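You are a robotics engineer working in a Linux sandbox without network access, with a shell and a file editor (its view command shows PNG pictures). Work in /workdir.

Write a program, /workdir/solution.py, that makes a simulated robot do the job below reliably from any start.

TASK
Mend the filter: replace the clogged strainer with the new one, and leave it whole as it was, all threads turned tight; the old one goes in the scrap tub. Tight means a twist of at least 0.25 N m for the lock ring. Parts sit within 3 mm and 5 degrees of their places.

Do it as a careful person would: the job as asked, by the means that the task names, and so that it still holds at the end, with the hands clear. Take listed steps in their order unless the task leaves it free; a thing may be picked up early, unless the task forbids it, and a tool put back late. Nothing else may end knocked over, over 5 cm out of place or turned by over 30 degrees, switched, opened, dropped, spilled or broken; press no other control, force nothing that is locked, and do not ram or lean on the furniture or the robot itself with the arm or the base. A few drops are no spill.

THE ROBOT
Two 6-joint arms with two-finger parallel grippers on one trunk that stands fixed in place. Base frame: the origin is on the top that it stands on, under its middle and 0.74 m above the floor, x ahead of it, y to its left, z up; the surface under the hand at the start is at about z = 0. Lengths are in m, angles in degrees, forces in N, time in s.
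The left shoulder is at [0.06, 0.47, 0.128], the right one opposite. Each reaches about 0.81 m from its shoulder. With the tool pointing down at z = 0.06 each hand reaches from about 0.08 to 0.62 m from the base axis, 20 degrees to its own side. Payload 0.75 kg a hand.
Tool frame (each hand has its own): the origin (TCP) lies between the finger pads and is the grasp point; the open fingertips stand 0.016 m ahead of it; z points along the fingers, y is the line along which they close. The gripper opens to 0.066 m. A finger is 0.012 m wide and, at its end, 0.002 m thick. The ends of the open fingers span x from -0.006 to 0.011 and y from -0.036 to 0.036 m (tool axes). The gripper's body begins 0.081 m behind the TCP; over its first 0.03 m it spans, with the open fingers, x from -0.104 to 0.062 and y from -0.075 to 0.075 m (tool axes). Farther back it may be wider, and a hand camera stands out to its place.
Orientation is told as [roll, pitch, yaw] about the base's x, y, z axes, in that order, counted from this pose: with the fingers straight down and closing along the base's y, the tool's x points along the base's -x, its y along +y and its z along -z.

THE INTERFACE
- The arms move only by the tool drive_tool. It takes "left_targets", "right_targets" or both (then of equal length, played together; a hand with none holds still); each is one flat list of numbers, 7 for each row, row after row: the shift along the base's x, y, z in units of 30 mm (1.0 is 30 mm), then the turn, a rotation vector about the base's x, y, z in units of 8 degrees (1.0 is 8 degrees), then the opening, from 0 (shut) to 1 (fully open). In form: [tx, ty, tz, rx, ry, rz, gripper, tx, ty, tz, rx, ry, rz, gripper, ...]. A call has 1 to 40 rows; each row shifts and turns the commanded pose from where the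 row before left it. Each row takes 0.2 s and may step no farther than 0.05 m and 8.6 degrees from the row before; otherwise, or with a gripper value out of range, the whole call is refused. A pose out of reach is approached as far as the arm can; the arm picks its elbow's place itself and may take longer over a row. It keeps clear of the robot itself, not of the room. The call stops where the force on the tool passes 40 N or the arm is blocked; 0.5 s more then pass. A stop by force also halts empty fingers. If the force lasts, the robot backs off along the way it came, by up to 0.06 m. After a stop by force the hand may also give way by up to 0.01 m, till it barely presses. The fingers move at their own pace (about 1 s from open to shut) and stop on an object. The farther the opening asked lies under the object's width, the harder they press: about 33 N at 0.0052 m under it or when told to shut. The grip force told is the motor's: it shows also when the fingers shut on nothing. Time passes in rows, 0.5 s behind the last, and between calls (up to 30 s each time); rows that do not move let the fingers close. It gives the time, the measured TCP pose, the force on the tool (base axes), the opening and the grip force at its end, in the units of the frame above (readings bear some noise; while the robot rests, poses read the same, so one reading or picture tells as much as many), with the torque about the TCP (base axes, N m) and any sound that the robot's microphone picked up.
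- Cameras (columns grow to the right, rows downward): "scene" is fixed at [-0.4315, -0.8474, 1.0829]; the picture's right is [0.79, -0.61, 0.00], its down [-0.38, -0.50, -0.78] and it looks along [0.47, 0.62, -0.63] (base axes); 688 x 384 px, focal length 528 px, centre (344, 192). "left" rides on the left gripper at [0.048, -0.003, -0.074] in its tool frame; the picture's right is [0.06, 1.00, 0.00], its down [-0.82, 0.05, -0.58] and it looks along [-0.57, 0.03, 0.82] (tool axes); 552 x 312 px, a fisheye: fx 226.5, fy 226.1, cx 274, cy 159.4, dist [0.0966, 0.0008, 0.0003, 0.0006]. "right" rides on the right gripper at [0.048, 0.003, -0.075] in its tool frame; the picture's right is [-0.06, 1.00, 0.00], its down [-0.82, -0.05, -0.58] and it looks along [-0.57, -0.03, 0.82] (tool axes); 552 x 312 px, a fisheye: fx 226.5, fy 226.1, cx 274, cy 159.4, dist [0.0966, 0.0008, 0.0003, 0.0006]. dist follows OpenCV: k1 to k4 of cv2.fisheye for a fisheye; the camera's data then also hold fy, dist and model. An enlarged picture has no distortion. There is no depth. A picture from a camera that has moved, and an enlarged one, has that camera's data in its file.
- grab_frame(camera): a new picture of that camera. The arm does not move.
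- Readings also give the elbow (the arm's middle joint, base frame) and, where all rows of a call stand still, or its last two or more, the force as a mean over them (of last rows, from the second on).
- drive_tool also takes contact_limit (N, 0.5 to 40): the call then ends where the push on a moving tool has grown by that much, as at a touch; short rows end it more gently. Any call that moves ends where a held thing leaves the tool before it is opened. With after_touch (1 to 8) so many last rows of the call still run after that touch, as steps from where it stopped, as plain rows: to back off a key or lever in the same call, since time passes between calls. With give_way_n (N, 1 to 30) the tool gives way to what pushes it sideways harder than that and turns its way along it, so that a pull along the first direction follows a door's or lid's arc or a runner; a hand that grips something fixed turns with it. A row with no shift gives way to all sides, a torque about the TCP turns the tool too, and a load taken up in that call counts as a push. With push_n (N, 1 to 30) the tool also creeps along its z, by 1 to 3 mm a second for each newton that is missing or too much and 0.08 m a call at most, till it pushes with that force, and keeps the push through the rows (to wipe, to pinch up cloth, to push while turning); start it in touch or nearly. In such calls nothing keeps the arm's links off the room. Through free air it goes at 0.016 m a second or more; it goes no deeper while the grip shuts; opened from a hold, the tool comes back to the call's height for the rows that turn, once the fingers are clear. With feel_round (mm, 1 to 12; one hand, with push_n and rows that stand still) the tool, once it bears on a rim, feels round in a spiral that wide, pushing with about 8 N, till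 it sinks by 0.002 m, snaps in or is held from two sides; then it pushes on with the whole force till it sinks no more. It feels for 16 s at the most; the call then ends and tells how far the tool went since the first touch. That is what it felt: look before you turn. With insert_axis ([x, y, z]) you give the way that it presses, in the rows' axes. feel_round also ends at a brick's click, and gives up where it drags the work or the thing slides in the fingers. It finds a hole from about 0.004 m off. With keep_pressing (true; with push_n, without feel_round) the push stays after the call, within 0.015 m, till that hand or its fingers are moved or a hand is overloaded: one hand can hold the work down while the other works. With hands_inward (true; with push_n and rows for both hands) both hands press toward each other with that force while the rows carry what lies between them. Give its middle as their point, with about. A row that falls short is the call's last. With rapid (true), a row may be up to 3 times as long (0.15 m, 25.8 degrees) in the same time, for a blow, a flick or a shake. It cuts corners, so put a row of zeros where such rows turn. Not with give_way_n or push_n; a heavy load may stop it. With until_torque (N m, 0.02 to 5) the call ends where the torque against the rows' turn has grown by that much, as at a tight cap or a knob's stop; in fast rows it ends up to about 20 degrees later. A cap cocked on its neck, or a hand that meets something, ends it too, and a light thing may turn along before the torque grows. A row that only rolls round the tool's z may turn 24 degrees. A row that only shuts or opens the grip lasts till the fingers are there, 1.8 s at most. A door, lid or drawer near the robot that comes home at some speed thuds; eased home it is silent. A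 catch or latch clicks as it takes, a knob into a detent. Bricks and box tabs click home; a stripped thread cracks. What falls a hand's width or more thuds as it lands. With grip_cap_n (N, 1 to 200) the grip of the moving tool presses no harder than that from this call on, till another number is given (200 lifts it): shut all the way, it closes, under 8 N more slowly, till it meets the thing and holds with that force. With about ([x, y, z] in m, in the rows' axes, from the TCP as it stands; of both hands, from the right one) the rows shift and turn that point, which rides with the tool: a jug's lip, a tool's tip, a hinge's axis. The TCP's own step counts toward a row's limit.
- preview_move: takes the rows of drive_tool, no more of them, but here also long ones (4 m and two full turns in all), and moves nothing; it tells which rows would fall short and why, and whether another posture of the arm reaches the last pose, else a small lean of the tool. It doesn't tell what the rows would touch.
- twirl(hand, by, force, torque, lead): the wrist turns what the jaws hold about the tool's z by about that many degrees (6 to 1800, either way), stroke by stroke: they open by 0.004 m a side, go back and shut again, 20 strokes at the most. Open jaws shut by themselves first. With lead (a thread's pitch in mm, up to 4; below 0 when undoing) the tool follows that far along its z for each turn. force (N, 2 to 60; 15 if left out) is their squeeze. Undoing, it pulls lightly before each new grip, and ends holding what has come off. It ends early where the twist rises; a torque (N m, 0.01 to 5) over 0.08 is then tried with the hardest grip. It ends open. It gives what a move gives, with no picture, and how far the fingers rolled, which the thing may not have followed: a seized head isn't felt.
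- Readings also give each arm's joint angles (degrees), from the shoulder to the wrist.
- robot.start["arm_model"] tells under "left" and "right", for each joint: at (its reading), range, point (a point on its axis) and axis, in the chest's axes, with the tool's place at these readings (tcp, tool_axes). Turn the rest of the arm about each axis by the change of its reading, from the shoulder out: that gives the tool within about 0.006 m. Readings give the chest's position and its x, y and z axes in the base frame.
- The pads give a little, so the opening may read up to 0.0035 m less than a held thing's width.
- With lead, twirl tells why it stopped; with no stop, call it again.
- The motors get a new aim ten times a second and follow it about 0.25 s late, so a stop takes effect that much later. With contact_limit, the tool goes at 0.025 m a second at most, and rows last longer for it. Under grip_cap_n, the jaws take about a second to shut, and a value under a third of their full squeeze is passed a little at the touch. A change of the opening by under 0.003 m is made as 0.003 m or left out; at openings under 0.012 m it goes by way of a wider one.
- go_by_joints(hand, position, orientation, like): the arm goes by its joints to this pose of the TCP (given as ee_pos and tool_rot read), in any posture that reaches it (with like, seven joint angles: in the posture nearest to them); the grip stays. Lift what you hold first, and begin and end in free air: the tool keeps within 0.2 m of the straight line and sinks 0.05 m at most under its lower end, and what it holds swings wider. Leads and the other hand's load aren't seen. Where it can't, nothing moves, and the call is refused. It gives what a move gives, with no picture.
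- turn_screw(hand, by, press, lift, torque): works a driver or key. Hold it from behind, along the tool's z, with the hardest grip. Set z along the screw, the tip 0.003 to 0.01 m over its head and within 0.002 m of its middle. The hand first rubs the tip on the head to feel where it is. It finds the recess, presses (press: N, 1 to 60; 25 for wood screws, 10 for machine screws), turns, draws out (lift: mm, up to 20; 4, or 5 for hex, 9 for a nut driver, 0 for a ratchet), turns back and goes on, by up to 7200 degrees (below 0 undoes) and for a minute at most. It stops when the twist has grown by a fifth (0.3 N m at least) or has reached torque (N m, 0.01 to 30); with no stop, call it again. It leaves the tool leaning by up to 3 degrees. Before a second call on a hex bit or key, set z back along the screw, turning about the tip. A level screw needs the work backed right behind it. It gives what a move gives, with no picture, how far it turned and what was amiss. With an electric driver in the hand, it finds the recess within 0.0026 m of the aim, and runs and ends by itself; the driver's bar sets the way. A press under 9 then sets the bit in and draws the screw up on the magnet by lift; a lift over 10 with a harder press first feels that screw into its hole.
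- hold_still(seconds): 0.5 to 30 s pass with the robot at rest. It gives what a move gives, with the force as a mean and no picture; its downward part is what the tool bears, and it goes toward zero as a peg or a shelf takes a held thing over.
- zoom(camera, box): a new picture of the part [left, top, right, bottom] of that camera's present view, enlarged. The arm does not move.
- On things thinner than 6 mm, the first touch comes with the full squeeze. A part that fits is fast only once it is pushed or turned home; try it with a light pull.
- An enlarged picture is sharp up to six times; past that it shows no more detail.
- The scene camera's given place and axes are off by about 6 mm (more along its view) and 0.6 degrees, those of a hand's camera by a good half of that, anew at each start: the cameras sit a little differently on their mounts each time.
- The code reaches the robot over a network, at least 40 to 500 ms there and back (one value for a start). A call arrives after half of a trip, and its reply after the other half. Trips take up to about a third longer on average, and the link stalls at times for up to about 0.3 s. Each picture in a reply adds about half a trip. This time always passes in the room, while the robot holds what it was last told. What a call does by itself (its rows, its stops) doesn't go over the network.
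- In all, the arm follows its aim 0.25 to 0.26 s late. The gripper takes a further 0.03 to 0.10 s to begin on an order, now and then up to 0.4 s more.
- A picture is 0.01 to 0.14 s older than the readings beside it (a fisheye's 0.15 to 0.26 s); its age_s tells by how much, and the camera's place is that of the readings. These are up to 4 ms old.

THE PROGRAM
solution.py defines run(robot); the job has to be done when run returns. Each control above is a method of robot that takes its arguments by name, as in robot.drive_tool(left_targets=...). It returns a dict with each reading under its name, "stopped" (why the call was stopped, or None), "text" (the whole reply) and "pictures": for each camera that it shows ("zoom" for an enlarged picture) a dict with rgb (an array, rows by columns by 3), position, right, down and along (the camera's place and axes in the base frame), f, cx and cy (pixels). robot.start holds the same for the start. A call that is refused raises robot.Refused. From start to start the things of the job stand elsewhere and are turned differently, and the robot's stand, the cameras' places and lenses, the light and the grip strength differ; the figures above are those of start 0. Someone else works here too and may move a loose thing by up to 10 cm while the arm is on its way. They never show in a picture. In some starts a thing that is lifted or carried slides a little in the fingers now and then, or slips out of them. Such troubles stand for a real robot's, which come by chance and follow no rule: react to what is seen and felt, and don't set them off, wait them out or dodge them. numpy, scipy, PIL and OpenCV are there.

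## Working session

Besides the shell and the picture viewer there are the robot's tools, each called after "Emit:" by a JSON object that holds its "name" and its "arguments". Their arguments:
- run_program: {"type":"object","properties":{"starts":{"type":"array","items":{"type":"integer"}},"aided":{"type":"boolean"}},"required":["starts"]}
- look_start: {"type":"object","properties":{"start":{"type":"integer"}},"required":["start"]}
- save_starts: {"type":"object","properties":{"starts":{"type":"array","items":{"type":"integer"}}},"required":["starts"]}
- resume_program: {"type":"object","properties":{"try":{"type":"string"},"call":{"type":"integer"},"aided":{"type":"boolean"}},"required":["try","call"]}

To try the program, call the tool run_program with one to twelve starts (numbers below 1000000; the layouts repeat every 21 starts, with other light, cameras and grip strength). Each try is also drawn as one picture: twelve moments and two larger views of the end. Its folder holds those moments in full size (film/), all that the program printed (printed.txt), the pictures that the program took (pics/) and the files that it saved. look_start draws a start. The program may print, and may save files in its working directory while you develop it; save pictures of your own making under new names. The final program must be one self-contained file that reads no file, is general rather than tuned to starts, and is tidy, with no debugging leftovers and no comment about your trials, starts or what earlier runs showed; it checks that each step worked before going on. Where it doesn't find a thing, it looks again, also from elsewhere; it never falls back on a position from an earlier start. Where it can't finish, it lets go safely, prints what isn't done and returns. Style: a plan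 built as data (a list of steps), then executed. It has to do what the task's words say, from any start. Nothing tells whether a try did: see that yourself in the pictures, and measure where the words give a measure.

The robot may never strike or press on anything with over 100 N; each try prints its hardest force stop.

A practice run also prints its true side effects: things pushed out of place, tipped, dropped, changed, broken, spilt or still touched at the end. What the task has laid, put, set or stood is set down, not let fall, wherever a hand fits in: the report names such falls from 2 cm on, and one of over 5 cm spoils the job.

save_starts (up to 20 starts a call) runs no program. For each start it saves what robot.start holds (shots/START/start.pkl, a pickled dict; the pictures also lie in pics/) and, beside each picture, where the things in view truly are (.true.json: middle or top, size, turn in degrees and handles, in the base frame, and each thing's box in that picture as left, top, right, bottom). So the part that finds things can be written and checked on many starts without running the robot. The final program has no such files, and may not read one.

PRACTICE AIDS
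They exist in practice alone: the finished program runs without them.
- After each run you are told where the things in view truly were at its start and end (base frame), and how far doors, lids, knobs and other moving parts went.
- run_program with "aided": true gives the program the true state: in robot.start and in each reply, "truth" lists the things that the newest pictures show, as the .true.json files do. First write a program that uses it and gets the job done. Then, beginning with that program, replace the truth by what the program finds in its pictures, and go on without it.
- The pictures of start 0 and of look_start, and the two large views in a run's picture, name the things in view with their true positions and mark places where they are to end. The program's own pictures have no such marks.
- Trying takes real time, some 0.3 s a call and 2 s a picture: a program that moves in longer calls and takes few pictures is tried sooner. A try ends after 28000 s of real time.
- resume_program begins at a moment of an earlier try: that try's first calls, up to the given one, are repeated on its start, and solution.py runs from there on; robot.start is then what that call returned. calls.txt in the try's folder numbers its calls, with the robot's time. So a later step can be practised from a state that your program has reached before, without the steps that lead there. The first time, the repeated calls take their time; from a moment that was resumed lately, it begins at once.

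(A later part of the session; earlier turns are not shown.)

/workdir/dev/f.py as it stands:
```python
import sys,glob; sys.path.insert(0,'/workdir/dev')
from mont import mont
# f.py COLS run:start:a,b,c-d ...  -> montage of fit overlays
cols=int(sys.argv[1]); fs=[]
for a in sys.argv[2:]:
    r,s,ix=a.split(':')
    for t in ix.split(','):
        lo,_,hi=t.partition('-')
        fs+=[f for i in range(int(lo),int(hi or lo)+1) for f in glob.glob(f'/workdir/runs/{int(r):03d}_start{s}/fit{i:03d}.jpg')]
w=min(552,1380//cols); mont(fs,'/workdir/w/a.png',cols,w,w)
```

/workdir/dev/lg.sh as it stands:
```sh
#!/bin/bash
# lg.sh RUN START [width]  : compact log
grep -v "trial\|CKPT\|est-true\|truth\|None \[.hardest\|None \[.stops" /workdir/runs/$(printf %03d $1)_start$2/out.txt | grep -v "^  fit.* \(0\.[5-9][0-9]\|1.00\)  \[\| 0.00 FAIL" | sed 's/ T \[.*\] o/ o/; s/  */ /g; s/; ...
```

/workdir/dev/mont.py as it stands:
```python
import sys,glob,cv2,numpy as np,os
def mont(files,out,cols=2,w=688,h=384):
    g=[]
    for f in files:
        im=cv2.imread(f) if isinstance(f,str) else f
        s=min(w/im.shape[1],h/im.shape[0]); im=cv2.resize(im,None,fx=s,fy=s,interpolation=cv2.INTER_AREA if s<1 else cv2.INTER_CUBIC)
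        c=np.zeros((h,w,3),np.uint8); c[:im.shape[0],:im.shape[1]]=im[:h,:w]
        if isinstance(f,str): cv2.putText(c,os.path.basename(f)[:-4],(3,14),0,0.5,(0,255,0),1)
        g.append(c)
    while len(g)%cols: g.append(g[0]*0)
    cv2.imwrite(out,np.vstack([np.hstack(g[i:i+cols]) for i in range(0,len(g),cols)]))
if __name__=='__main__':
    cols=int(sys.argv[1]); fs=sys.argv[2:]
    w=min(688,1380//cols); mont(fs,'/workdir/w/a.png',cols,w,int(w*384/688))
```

```bash
cd /workdir; for f in runs/03[2-6]_*/out.txt; do grep -B1 "^raised?" $f | grep "  fit" | awk '{printf "%s%s:%s ", $3, substr($4,1,1), $5}'; echo; done; dev/lg.sh 36 32 190 | sed -n '/== 7/,$p' | head -70
```

```text
Rl:0.43 Lc:0.72 Lc:0.56 Lc:0.65 Lc:0.64 Lc:0.71 Lc:0.64 Lc:0.56 
Rl:0.47 Lc:0.73 Lc:0.62 Lc:0.66 Lc:0.64 
Rl:0.42 Lc:0.72 Lc:0.55 Lc:0.61 Lc:0.70 
Rl:0.46 Lc:0.66 Lc:0.46 Lc:0.56 Lc:0.57 
Lc:0.71 Lc:0.72 Lc:0.71 
Rl:0.92 Lc:0.75 Lc:0.76 Lc:0.74 Lc:0.76 
Rl:0.96 Lc:0.48 Lc:0.49 Lc:0.67 Lc:0.68 
Rl:0.95 Lc:0.63 Lc:0.73 Lc:0.43 Lc:0.51 
Rl:0.93 Lc:0.76 Lc:0.75 Lc:0.71 Lc:0.76 
Rl:0.96 Lc:0.74 Lc:0.73 Lc:0.72 Lc:0.72 
Rl:0.92 Lc:0.74 Lc:0.75 Lc:0.71 Lc:0.75 

Rl:0.95 Lc:0.71 Lc:0.75 
Rl:0.86 Lc:0.79 Lc:0.76 Lc:0.72 Lc:0.74 
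Rl:0.93 Lc:0.68 Lc:0.67 Lc:0.67 Lc:0.68 
Rl:0.98 Lc:0.52 Lc:0.52 Lc:0.56 Lc:0.56 
Rl:0.92 Lc:0.69 Lc:0.06 Rl:0.94 Lc:0.08 Lc:0.07 
Rl:0.93 Lc:0.70 Lc:0.75 Lc:0.20 Lc:0.21 
Rl:0.57 Rl:0.94 Lc:0.69 Lc:0.71 Lc:0.72 Lc:0.73 
== 7 tighten the ring call 373
[389] reached right p [178.5 14.2 86. ] miss [ 0.9 0.5 -0.2] [-0. -0. -0.2] F [ 0.7 1. -0.1] o 66.0
[400] reached left p [180.6 18.7 131.3] miss [0.3 0.5 0.4] [-0.1 -0.1 -0. ] F [ 2.1 -6.2 -0.2] o 66.0
[407] gripped, ring 110.8 left p [178.7 23.4 131.5] miss [ 0.3 -0.5 0.7] [ 0.1 -0.1 0.2] F [ 0.8 -4.1 0. ] o 58.7
[409] turned -136.6 rose -1.4 twist -0.03 R -0.07 left p [179.3 19.6 130.2] miss [-0.4 1.1 0.9] [ 0.2 -0. 0.5] F [-0.8 5.3 0.3] o 58.6
[416] gripped, ring 109.7 left p [178.5 22.5 129. ] miss [ 0.5 -1.3 -0.7] [-0.2 0. -0.1] F [ 0.3 -0.6 3.8] o 58.7
[418] turned -136.3 rose -1.3 twist 0.01 R -0.08 left p [179.2 20. 127.8] miss [-0.3 2.4 0.9] [0.3 0.2 0.5] F [-2.4 8.3 -1.7] o 58.7
[425] gripped, ring 108.8 left p [178.6 23.9 128.7] miss [ 0.4 0.5 -0. ] [-0.1 -0.1 0.1] F [ 0.5 -0.3 4.4] o 58.8
[427] turned -136.5 rose -1.4 twist 0.01 R 0.01 left p [179.8 18.9 127.5] miss [ 0.1 -0.1 0.8] [-0. 0. 0.4] F [-0.7 6.1 -0.8] o 58.8
[432] gripped, ring 107.4 left p [178.6 23.7 128.4] miss [0.4 0.3 0.9] [ 0.2 -0.2 0. ] F [ 2.3 -3.7 0.2] o 58.9
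 # 434 drive_tool stopped in row 20 (left hand): the torque grew by the amount asked
[434] turned -73.9 rose -0.6 twist -0.03 R -0.03 left p [181.1 21.1 127.8] miss [1.5 2.3 1.6] [-0.2 -0.2 62.9] F [-0.1 1.2 -0.8] o 58.9
[441] gripped, ring 106.6 left p [178.6 23.6 126.3] miss [ 0.4 0.2 -0.3] [ 0.1 0.1 -0. ] F [-0.6 4.4 0.4] o 58.9
 # 443 drive_tool stopped in row 15 (left hand): the torque grew by the amount asked
[443] turned -48.5 rose -0.1 twist 0.03 R -0.02 left p [181.1 21.9 126.2] miss [1.6 3.2 2.1] [ 0.2 -0.6 88.2] F [-0.1 -1.4 4.2] o 58.9
[450] gripped, ring 106.8 left p [179.9 18.6 126.8] miss [ 0.4 0.7 -0. ] [ 0.2 -0. 0.1] F [-2. 4.7 -0.2] o 58.8
[452] turned 136.5 rose 1.6 twist -0.03 R 0.05 left p [178.4 23.7 128.5] miss [-0.6 0.2 -2.4] [ 0.2 0.8 -0.3] F [ 2.6 -3.3 -1. ] o 58.7
[458] gripped, ring 107.7 left p [177.9 23.8 125.3] miss [-0.1 0.6 -2.4] [0.1 0. 0. ] F [ 1.6 -3.5 -0.1] o 58.8
[460] turned -136.2 rose -1.3 twist 0.00 R -0.07 left p [179.2 18.3 124.3] miss [ 0.3 -0.6 1.2] [-0. -0.5 0.6] F [-1. 2. -0.4] o 58.8
[465] gripped, ring 106.6 left p [177.7 23.7 127.6] miss [-0.1 0.4 1.1] [ 0.2 -0.1 0.1] F [ 1.4 -2.7 -0.1] o 58.6
 # 467 drive_tool stopped in row 16 (left hand): the torque grew by the amount asked
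[467] turned -58.1 rose -0.9 twist -0.03 R 0.0 left p [180.2 21.6 127.1] miss [1.6 2.8 1.6] [-0. -0.6 78.7] F [-0.3 1.7 -0.5] o 58.6
[474] gripped, ring 106.1 left p [177.7 22.9 127.7] miss [-0.1 -0.3 1.6] [-0.4 0. 0.1] F [ 0.3 -0.2 -1.2] o 58.9
[476] turned -136.4 rose -1.6 twist -0.01 R -0.1 left p [178.7 19. 126.2] miss [0. 1. 0.6] [ 0.3 -0.4 0.5] F [-1.4 5.4 1.8] o 58.9
[481] gripped, ring 104.9 left p [177.7 23.6 125.2] miss [0.1 0.4 0.3] [-0. -0.1 0.1] F [ 1.8 -4.3 0. ] o 58.9
[483] turned -136.3 rose -1.2 twist -0.01 R -0.09 left p [179. 18.2 124.3] miss [ 0.3 -0.5 1.2] [ 0.1 -0.3 0.5] F [-0.6 4.4 0.9] o 58.9
[489] gripped, ring 103.8 left p [177.5 22.8 125. ] miss [-0.2 -0.2 1.1] [0. 0.1 0.1] F [ 1.2 -4.2 -0. ] o 59.0
[491] turned -85.4 rose -1.0 twist 0.00 R -0.11 left p [179.6 20.2 124.2] miss [-0.1 0.3 1. ] [ 0.2 -0.2 0.5] F [-0.7 6.2 1. ] o 59.0
[498] gripped, ring 103.0 left p [177.6 23.1 123.3] miss [0. 0. 0.4] [-0.2 0. -0.2] F [ 0.3 -2.2 -0.4] o 58.6
[499] turned -5.5 rose -0.1 twist 0.01 R -0.01 left p [177.7 23.1 123.2] miss [-0.1 0.1 -0.1] [0. 0.1 0.4] F [-0.1 0.4 0.1] o 58.6
[500] turned -5.9 rose -0.1 twist -0.03 R 0.03 left p [177.9 23.1 123.1] miss [-0.1 0.1 -0.1] [-0. 0. 0.2] F [-0.5 2.3 0.3] o 58.6
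[501] turned -5.8 rose -0.1 twist 0.02 R -0.04 left p [178.3 23. 123. ] miss [ 0.2 0. -0.1] [0.2 0. 0.2] F [-1.7 1.2 0.3] o 58.6
[502] turned -5.6 rose -0.1 twist 0.01 R -0.04 left p [178.7 22.8 123. ] miss [ 0.1 -0.1 0. ] [ 0.3 -0.1 0.3] F [-2. 4.4 -0.3] o 58.6
[503] turned -5.8 rose 0.1 twist 0.02 R -0.03 left p [178.9 22.6 123. ] miss [ 0. -0. 0.1] [ 0.2 -0.1 0.1] F [-2.2 4.5 -0.4] o 58.6
[504] turned -5.5 rose -0.1 twist 0.02 R -0.06 left p [179.2 22.3 123. ] miss [ 0.1 -0.1 0. ] [ 0.3 -0.1 0.5] F [-1.6 3.4 -0.2] o 58.6
[505] turned -5.6 rose 0.2 twist 0.01 R -0.08 left p [179.6 22. 123.1] miss [ 0.2 -0. 0.2] [ 0.4 -0.1 0.4] F [-2.5 3.7 -0.5] o 58.6
[506] turned -5.5 rose 0.1 twist 0.06 R -0.06 left p [179.9 21.9 123.2] miss [0.1 0.1 0.2] [ 0.3 -0.2 0.5] F [-3.6 3.2 -0.5] o 58.6
[507] turned -5.3 rose 0.2 twist 0.01 R -0.04 left p [180.1 21.7 123.4] miss [0.1 0. 0.2] [ 0.3 -0.1 0.7] F [-2.5 2.4 -0.5] o 58.6
[508] turned -5.5 rose -0.0 twist 0.00 R -0.09 left p [180.5 21.4 123.5] miss [ 0.2 -0.1 0.2] [ 0.3 -0.2 0.5] F [-2.7 4.6 -0.6] o 58.5
[509] turned -5.4 rose 0.2 twist 0.05 R -0.13 left p [180.8 20.9 123.7] miss [ 0.3 -0.2 0.3] [ 0.1 -0.3 0.4] F [-3. 3.3 -0.9] o 58.5
[510] turned -5.4 rose -0.2 twist 0.02 R -0.07 left p [181.1 20.6 123.7] miss [ 0.2 -0.1 0. ] [ 0. -0.2 0.7] F [-2. 5.5 -0.8] o 58.5
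[511] turned -5.4 rose -0.1 twist 0.06 R -0.11 left p [181.4 20.1 123.8] miss [ 0.3 -0.2 0.2] [ 0.1 -0.1 0.5] F [-2.2 5. 0. ] o 58.5
[512] turned -5.2 rose -0.1 twist 0.04 R -0.12 left p [181.4 19.5 124.1] miss [ 0. -0.3 0.4] [ 0.3 -0.2 0.7] F [-2.5 6. 0.5] o 58.5
[513] turned -5.2 rose -0.1 twist 0.02 R -0.11 left p [181.4 19. 124.3] miss [-0. -0.3 0.2] [ 0.2 -0.3 0.9] F [-2.5 5.8 0.2] o 58.5
[514] turned -5.1 rose -0.0 twist 0.04 R -0.07 left p [181.4 17.9 124.4] miss [ 0. -0.8 0.2] [ 0.3 -0.3 0.8] F [-1.7 4.9 -0.1] o 58.5
[515] turned -5.6 rose 0.0 twist 0.03 R -0.16 left p [181.1 17.3 124.8] miss [-0.2 -0.3 0.5] [ 0.4 -0.5 0.4] F [-0.4 4.1 0. ] o 58.5
[516] turned -5.3 rose -0.3 twist 0.07 R -0.13 left p [181.3 16.7 124.8] miss [ 0.3 -0.4 0.1] [ 0.6 -0.4 0.6] F [-1.6 8.2 -0.7] o 58.6
[517] turned -5.3 rose 0.0 twist 0.05 R -0.09 left p [181. 16.1 125. ] miss [-0.2 -0.3 0.3] [ 0.2 -0.3 0.7] F [-1.6 5.9 0.6] o 58.6
[518] turned -5.5 rose -0.0 twist 0.01 R -0.16 left p [180.6 15.6 125.3] miss [-0.3 -0.2 0.3] [ 0.2 -0.2 0.6] F [-1.7 2. -0.4] o 58.6
[519] turned -5.3 rose -0.1 twist 0.06 R -0.15 left p [180.3 15.2 125.4] miss [-0.1 -0.2 0.2] [ 0.2 -0.2 0.6] F [-1. 4.8 -2.3] o 58.6
[520] turned -5.2 rose -0.1 twist 0.07 R -0.17 left p [180. 14.8 125.5] miss [-0.2 -0.2 0.3] [ 0.1 -0.3 0.8] F [ 0. 3.1 -1.5] o 58.6
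[521] turned -5.3 rose -0.0 twist 0.05 R -0.11 left p [179.5 14.4 125.7] miss [-0.2 -0.2 0.3] [ 0.1 -0.4 0.8] F [-0.2 2.6 -1.7] o 58.6
[526] gripped, ring 103.8 left p [178.7 23. 124.9] miss [0.8 0.7 1. ] [-0.2 -0. 0.5] F [ 0.7 -3.9 0.3] o 58.8
[528] turned -89.2 rose 0.9 twist 0.26 R -0.19 left p [190.5 19.5 124.3] miss [ 9.6 -0.4 1.1] [-0.4 -1.4 1.7] F [ 2.4 -0.4 -0.2] o 52.6
!! 528 Trying to tighten the ring: the lock ring has left the fingers
[563] reached right p [171.6 13.6 86.1] miss [-0.4 -0.7 -0.2] [-0. 0. -0.2] F [ 0. -3.9 1.5] o 66.0
[575] reached left p [174. 18.7 121.1] miss [ 0.3 -0.2 -0.4] [-0.1 -0.1 -0.2] F [-0.2 -0.3 1.2] o 65.5
[581] gripped, ring 101.8 left p [172.2 23.8 121.9] miss [-0.2 -0.6 0. ] [-0. 0.3 0. ] F [ 1.6 -4.7 -0.2] o 58.9
[582] turned -4.9 rose -0.0 twist 0.39 R -0.41 left p [172.8 24.9 121.8] miss [ 0.4 1.2 -0. ] [0.2 0.1 1. ] F [ 0.7 -0.9 -0.1] o 58.9
ring height 101.98990405484783
== 8 clear the hands call 595
!! 597 DONE
```

```bash
cd /workdir; dev/lg.sh 36 24 190 | sed -n '/== 6/,/== 7/p' | head -40;  dev/lg.sh 36 54 190 | sed -n '/^.633/,$p' | head -40; grep "  fit4[3-9] \|  fit5[0-3] " runs/036_start54/out.txt; python3 dev/f.py 3 36:54:44-49
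```

```text
== 6 put the lid back with the magnet call 310
[318] reached right p [ 272. -256.8 133. ] miss [-0.1 0.9 -0.5] [-0. 0.4 -0.1] F [ 0.1 -0.5 1.8] o 60.4
 # 320 drive_tool stopped in row 6 (right hand): the held thing left the tool
!! 320 Trying to put the lid back with the magnet: the right arm was stopped: stopped in row 6 (right hand): the held thing left the tool
 fit166 c338 L lid 0.19 FAIL [0. 0. 0.] [0. 0.] 2.6s
[353] reached right p [ 272. -257.8 132.9] miss [-0.2 0.9 -1. ] [ 0. 0.1 -0.2] F [-1.5 -2.1 -0.4] o 60.7
[359] hover [-1.9 1. 10.7] right p [249.3 54.8 289.1] F [-1.4 -4.1 -3.5] o 41.9
[364] hover [ 0.5 -0.8 -1.3] right p [252.1 53.3 277.2] F [ 0.7 4.6 -1.4] o 41.9
[367] rise 93 [-0.2 -0.7 0. ] right p [251.5 52.6 265.5] F [1.6 6.5 1.1] o 41.9
[370] rise 45 [0.5 1.6 3.5] right p [252.1 54. 221. ] F [-0.4 0.9 0.4] o 41.9
 fit191 c372 R canister 0.44 [-0.4 -0. 0.1] [ 0. -0.] 1.9s
[373] rise 15 [ 0.5 -0.2 -0.7] right p [252.2 53.1 186.8] F [-0.9 -0.4 -0.5] o 41.9
 fit196 c376 L lid 0.46 [-0. 0.1 0.1] [-0. 0.1] 3.5s
[376] rise -2 [1.2 0.3 2.8] right p [253. 54.3 173.8] F [0. 0.4 4. ] o 41.9
[378] release [0.3 0.9 1.1] right p [252.8 54.4 173.6] F [-0.5 -3.4 0. ] o 41.6
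== 7 tighten the ring call 381
[633] gripped, ring 104.9 left p [192.3 70.6 124.6] miss [-0.2 -0.6 -0.2] [-0.1 -0.3 0.4] F [ 0.1 -2.3 -0.3] o 57.8
[635] turned 139.7 rose 1.3 twist 0.01 R 0.06 left p [190.7 77.4 125.9] miss [-0.5 1.8 -2.9] [ 0.2 0.5 -0.3] F [ 2.3 -4.5 -0.3] o 57.8
[641] gripped, ring 106.2 left p [190.6 77.1 125.2] miss [-0.4 0.4 -1. ] [0.2 0.2 0.1] F [ 0.7 -2.1 -0.2] o 57.8
[643] turned -139.8 rose -1.1 twist 0.03 R -0.04 left p [191.8 70.7 124.2] miss [ 0.1 -1.5 1.1] [ 0. -0.4 0.2] F [-0.1 -0.8 0.2] o 57.8
[650] gripped, ring 105.0 left p [190.2 75.8 125.4] miss [-0.4 -1. 0.4] [-0.1 0.1 -0. ] F [-0.5 2.9 0.2] o 58.1
[652] turned -139.5 rose -1.1 twist 0.01 R -0.11 left p [191.3 71.9 124.3] miss [-0.1 1.1 1. ] [ 0.4 -0.3 0.4] F [-0.7 4.5 0.4] o 58.1
[657] gripped, ring 104.0 left p [190.2 77.8 124. ] miss [-0.6 1.1 0. ] [-0.2 0.2 0.1] F [ 1.6 -3.2 -0.1] o 58.8
[659] turned -105.2 rose -0.5 twist 0.03 R 0.02 left p [193.2 72.7 123.3] miss [ 0.8 -1.4 1.2] [ 0.2 -0.1 0.5] F [-1.7 1.6 -0.3] o 58.8
[666] gripped, ring 103.1 left p [190.3 77.5 123.9] miss [-0.2 0.7 0.8] [0. 0.1 0.1] F [ 2.2 -4. 0.9] o 57.8
[667] turned -5.7 rose 0.0 twist -0.04 R -0.04 left p [190.6 77.5 123.9] miss [0. 0. 0.1] [-0.1 -0.1 0.3] F [-0.1 -3.1 0.7] o 57.8
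[668] turned -5.7 rose -0.1 twist 0.00 R -0.06 left p [191.1 77.4 123.8] miss [ 0.2 -0. -0. ] [-0.1 -0.1 0.3] F [-0.9 1.6 0. ] o 57.8
[669] turned -5.6 rose -0.1 twist 0.00 R -0.04 left p [191.4 77.3 123.8] miss [0. 0. 0.] [ 0. -0.1 0.4] F [-0.7 2.6 0.7] o 57.8
[670] turned -5.6 rose -0.1 twist 0.00 R -0.06 left p [191.6 77.1 123.7] miss [-0.1 -0.1 -0.1] [-0. 0. 0.4] F [-1.7 2.9 -0.3] o 57.8
[671] turned -5.5 rose 0.3 twist -0.01 R -0.05 left p [191.9 76.7 123.9] miss [ 0.1 -0.2 0.2] [ 0.2 -0.1 0.5] F [-1. 3.5 -0.2] o 57.8
[672] turned -5.3 rose -0.1 twist -0.03 R -0.02 left p [192.1 76.5 123.8] miss [-0. -0. -0.1] [0. 0. 0.7] F [-1.8 2.2 0.4] o 57.8
[673] turned -5.7 rose -0.3 twist -0.01 R 0.0 left p [192.3 76.2 123.5] miss [-0. -0.1 -0.3] [ 0.1 -0.1 0.3] F [-1.4 3.7 0.6] o 57.8
[674] turned -5.2 rose 0.0 twist 0.00 R -0.08 left p [192.5 76. 123.5] miss [0. 0. 0.1] [-0.1 -0. 0.8] F [-1.2 3. 0.1] o 57.8
[675] turned -5.6 rose -0.1 twist 0.02 R -0.04 left p [192.7 75.7 123.4] miss [ 0. -0.1 -0.1] [0. 0. 0.4] F [-0.6 2.4 0.2] o 57.8
[676] turned -5.3 rose 0.1 twist 0.03 R -0.11 left p [193.4 75. 123.7] miss [ 0.6 -0.4 0.3] [ 0.2 -0. 0.6] F [-2.3 5. 0. ] o 57.8
[677] turned -4.9 rose -0.3 twist 0.29 R -0.38 left p [194.1 74.4 123.5] miss [ 0.6 -0.3 -0.1] [ 0.3 -0. 1. ] F [-3.5 7.3 0.3] o 57.8
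[678] turned -0.7 rose 0.0 twist 0.32 R -0.4 left p [194.3 74.3 123.5] miss [ 0.2 -0. 0. ] [ 0. -0.1 1.4] F [-3.2 5.5 0.4] o 57.8
[679] turned -1.0 rose -0.0 twist 0.43 R -0.42 left p [194.4 74.2 123.5] miss [ 0.1 -0. 0. ] [ 0.1 -0. 1.2] F [-2. 4.2 -0.4] o 57.8
ring height 102.741151069551
== 8 clear the hands call 692
!! 695 DONE
  fit43 c156 R board 1.00  [-0.2 -0.8 -0.1] [ 0.2 -0. ] 0.1s
  fit44 c158 R new strainer 0.90  [ 0.1  0.  -0.3] [-0.   0.2] 0.1s
  fit45 c158 R board 0.99  [-0.1  0.1 -0.2] [ 0.1 -0. ] 0.1s
  fit46 c161 R board 0.24 FAIL [0. 0. 0.] [0. 0.] 0.7s
  fit47 c161 R new strainer 0.25 FAIL [0. 0. 0.] [0. 0.] 0.5s
  fit48 c162 R board 0.73  [ 0.6 -1.5 -0.6] [0.4 0.2] 1.6s
  fit49 c162 R new strainer 0.76  [ 0.   0.  -0.1] [-0.   0.1] 0.3s
  fit50 c171 L canister 0.79  [-0.1 -0.6  0.6] [-0.1 -0.3] 1.3s
  fit51 c173 L tub 1.00  [ 2.5 -0.7  0.1] [0.  0.1] 0.1s
  fit52 c178 R board 0.82  [ 1.7 -0.9  0.3] [0.2 0. ] 0.3s
  fit53 c187 R canister 0.69  [ 0.1 -1.7 -1. ] [0.2 0.1] 2.0s
```

View /workdir/w/a.png

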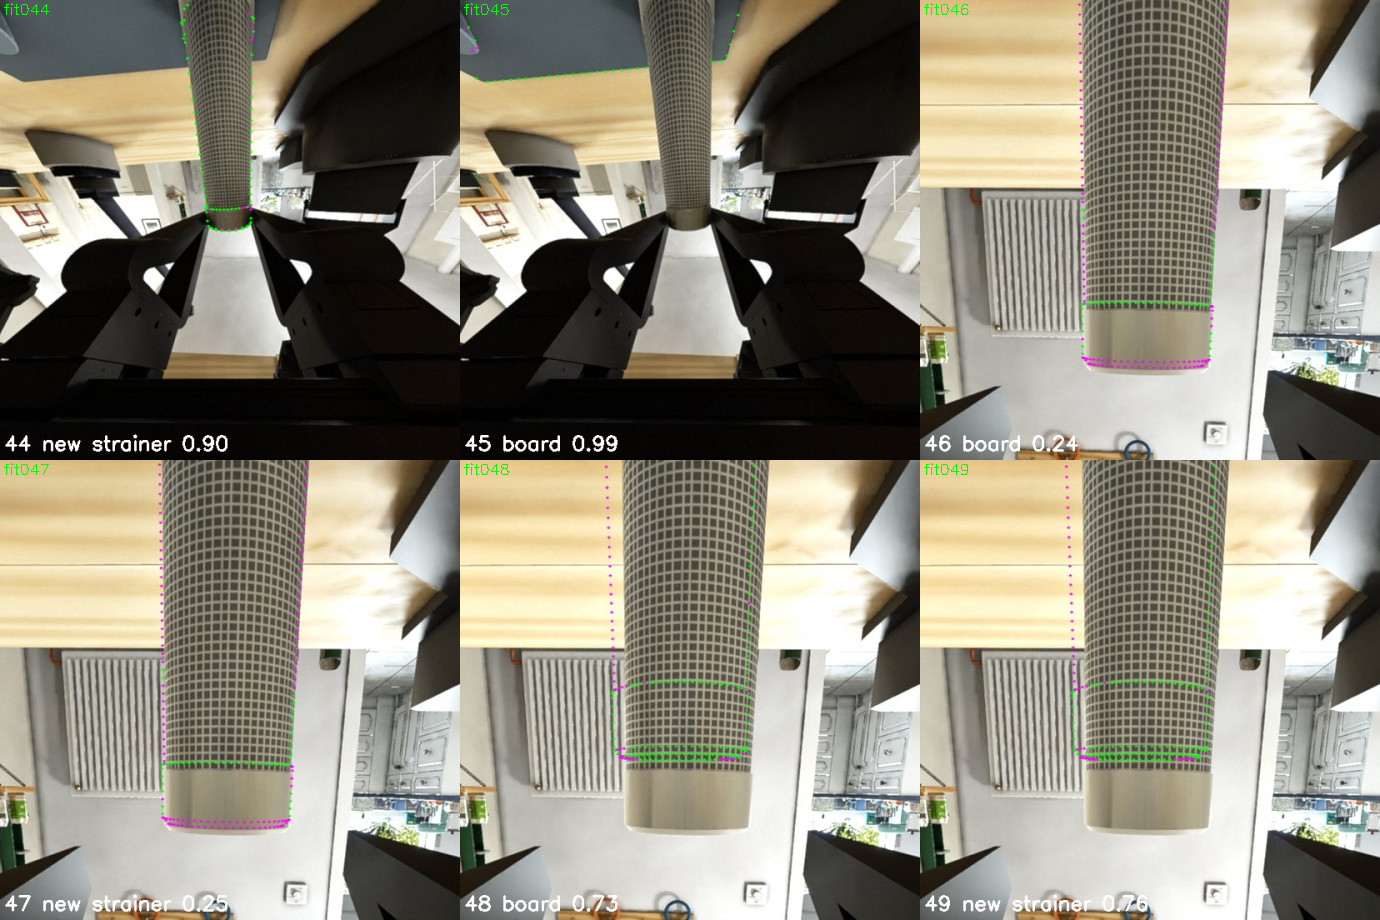

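```bash
cd /workdir; grep -B3 "^raised? old" runs/036_start40/out.txt | cut -c1-140; grep "  fit1[23][0-9] " runs/036_start54/out.txt | head -16 | cut -c1-100; n=$(grep -B1 "^raised? old" runs/036_start40/out.txt | grep -o "fit[0-9]*" | tr -d fit | tr '\n' ',' | sed 's/,$//'); python3 dev/f.py 3 36:40:$n 36:54:123,125,127,129,131,133,135
```

```text
[190] reached right p [196.3  57.9 154. ] miss [-0.1 -0.1 -1.1] [-0.   0.1  0.2] F [-0.2 -0.3  0.3] T [ 0.07 -0.04 -0.03] o 41.8
[192] lifted right p [196.4  57.1 172.4] miss [-0.9  0.1 -3.4] [-0.1  0.1  0.2] F [-0.4  0.1 -2. ] T [ 0.04 -0.02 -0.02] o 22.6
  fit66 c193 L canister 0.20 FAIL [0. 0. 0.] [0. 0.] 0.7s
raised? old strainer [0.27 0.53] 488
  fit67 c196 L canister 0.21 FAIL [0. 0. 0.] [0. 0.] 0.6s
raised? old strainer [0.28 0.54] 1131
  fit120 c381 R board 0.89  [ 0.5  0.  -0.3] [-0.   0.1] 0.6s
  fit121 c381 R sheath 0.91  [-0.2  0.   0.1] [-0.  -0.1] 0.2s
  fit122 c388 L canister 0.51  [ 2.1 -2.3  0.8] [0.5 0.4] 0.8s
  fit123 c388 L old strainer 0.31 FAIL [0. 0. 0.] [0. 0.] 0.5s
  fit124 c389 L canister 0.66  [-0.1 -0.2  0.8] [0. 0.] 0.8s
  fit125 c389 L old strainer 0.60  [-0.   0.1  0.2] [-0.  -0.1] 0.5s
  fit126 c391 L canister 0.60  [-0.  -0.   0.1] [0. 0.] 0.7s
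  fit127 c391 L old strainer 0.61  [-0.1 -0.   0.2] [ 0. -0.] 0.4s
  fit128 c393 L canister 0.51  [-0.  -0.1  0.1] [0. 0.] 0.8s
  fit129 c393 L old strainer 0.43  [ 0.1 -0.  -0. ] [0.  0.1] 0.5s
  fit130 c395 L canister 0.58  [ 0.2 -0.2  0.3] [-0.  0.] 0.8s
  fit131 c395 L old strainer 0.32 FAIL [0. 0. 0.] [0. 0.] 0.4s
  fit132 c396 L canister 0.77  [-0.1  0.4  1.2] [0. 0.] 0.3s
  fit133 c396 L old strainer 0.90  [-0.  -0.1 -0.1] [0.  0.1] 0.2s
  fit134 c401 L canister 0.76  [-0.  -0.4 -0.2] [-0.  0.] 0.2s
  fit135 c401 L old strainer 0.76  [-0.1  0.1 -0.1] [-0.   0.1] 0.1s
```

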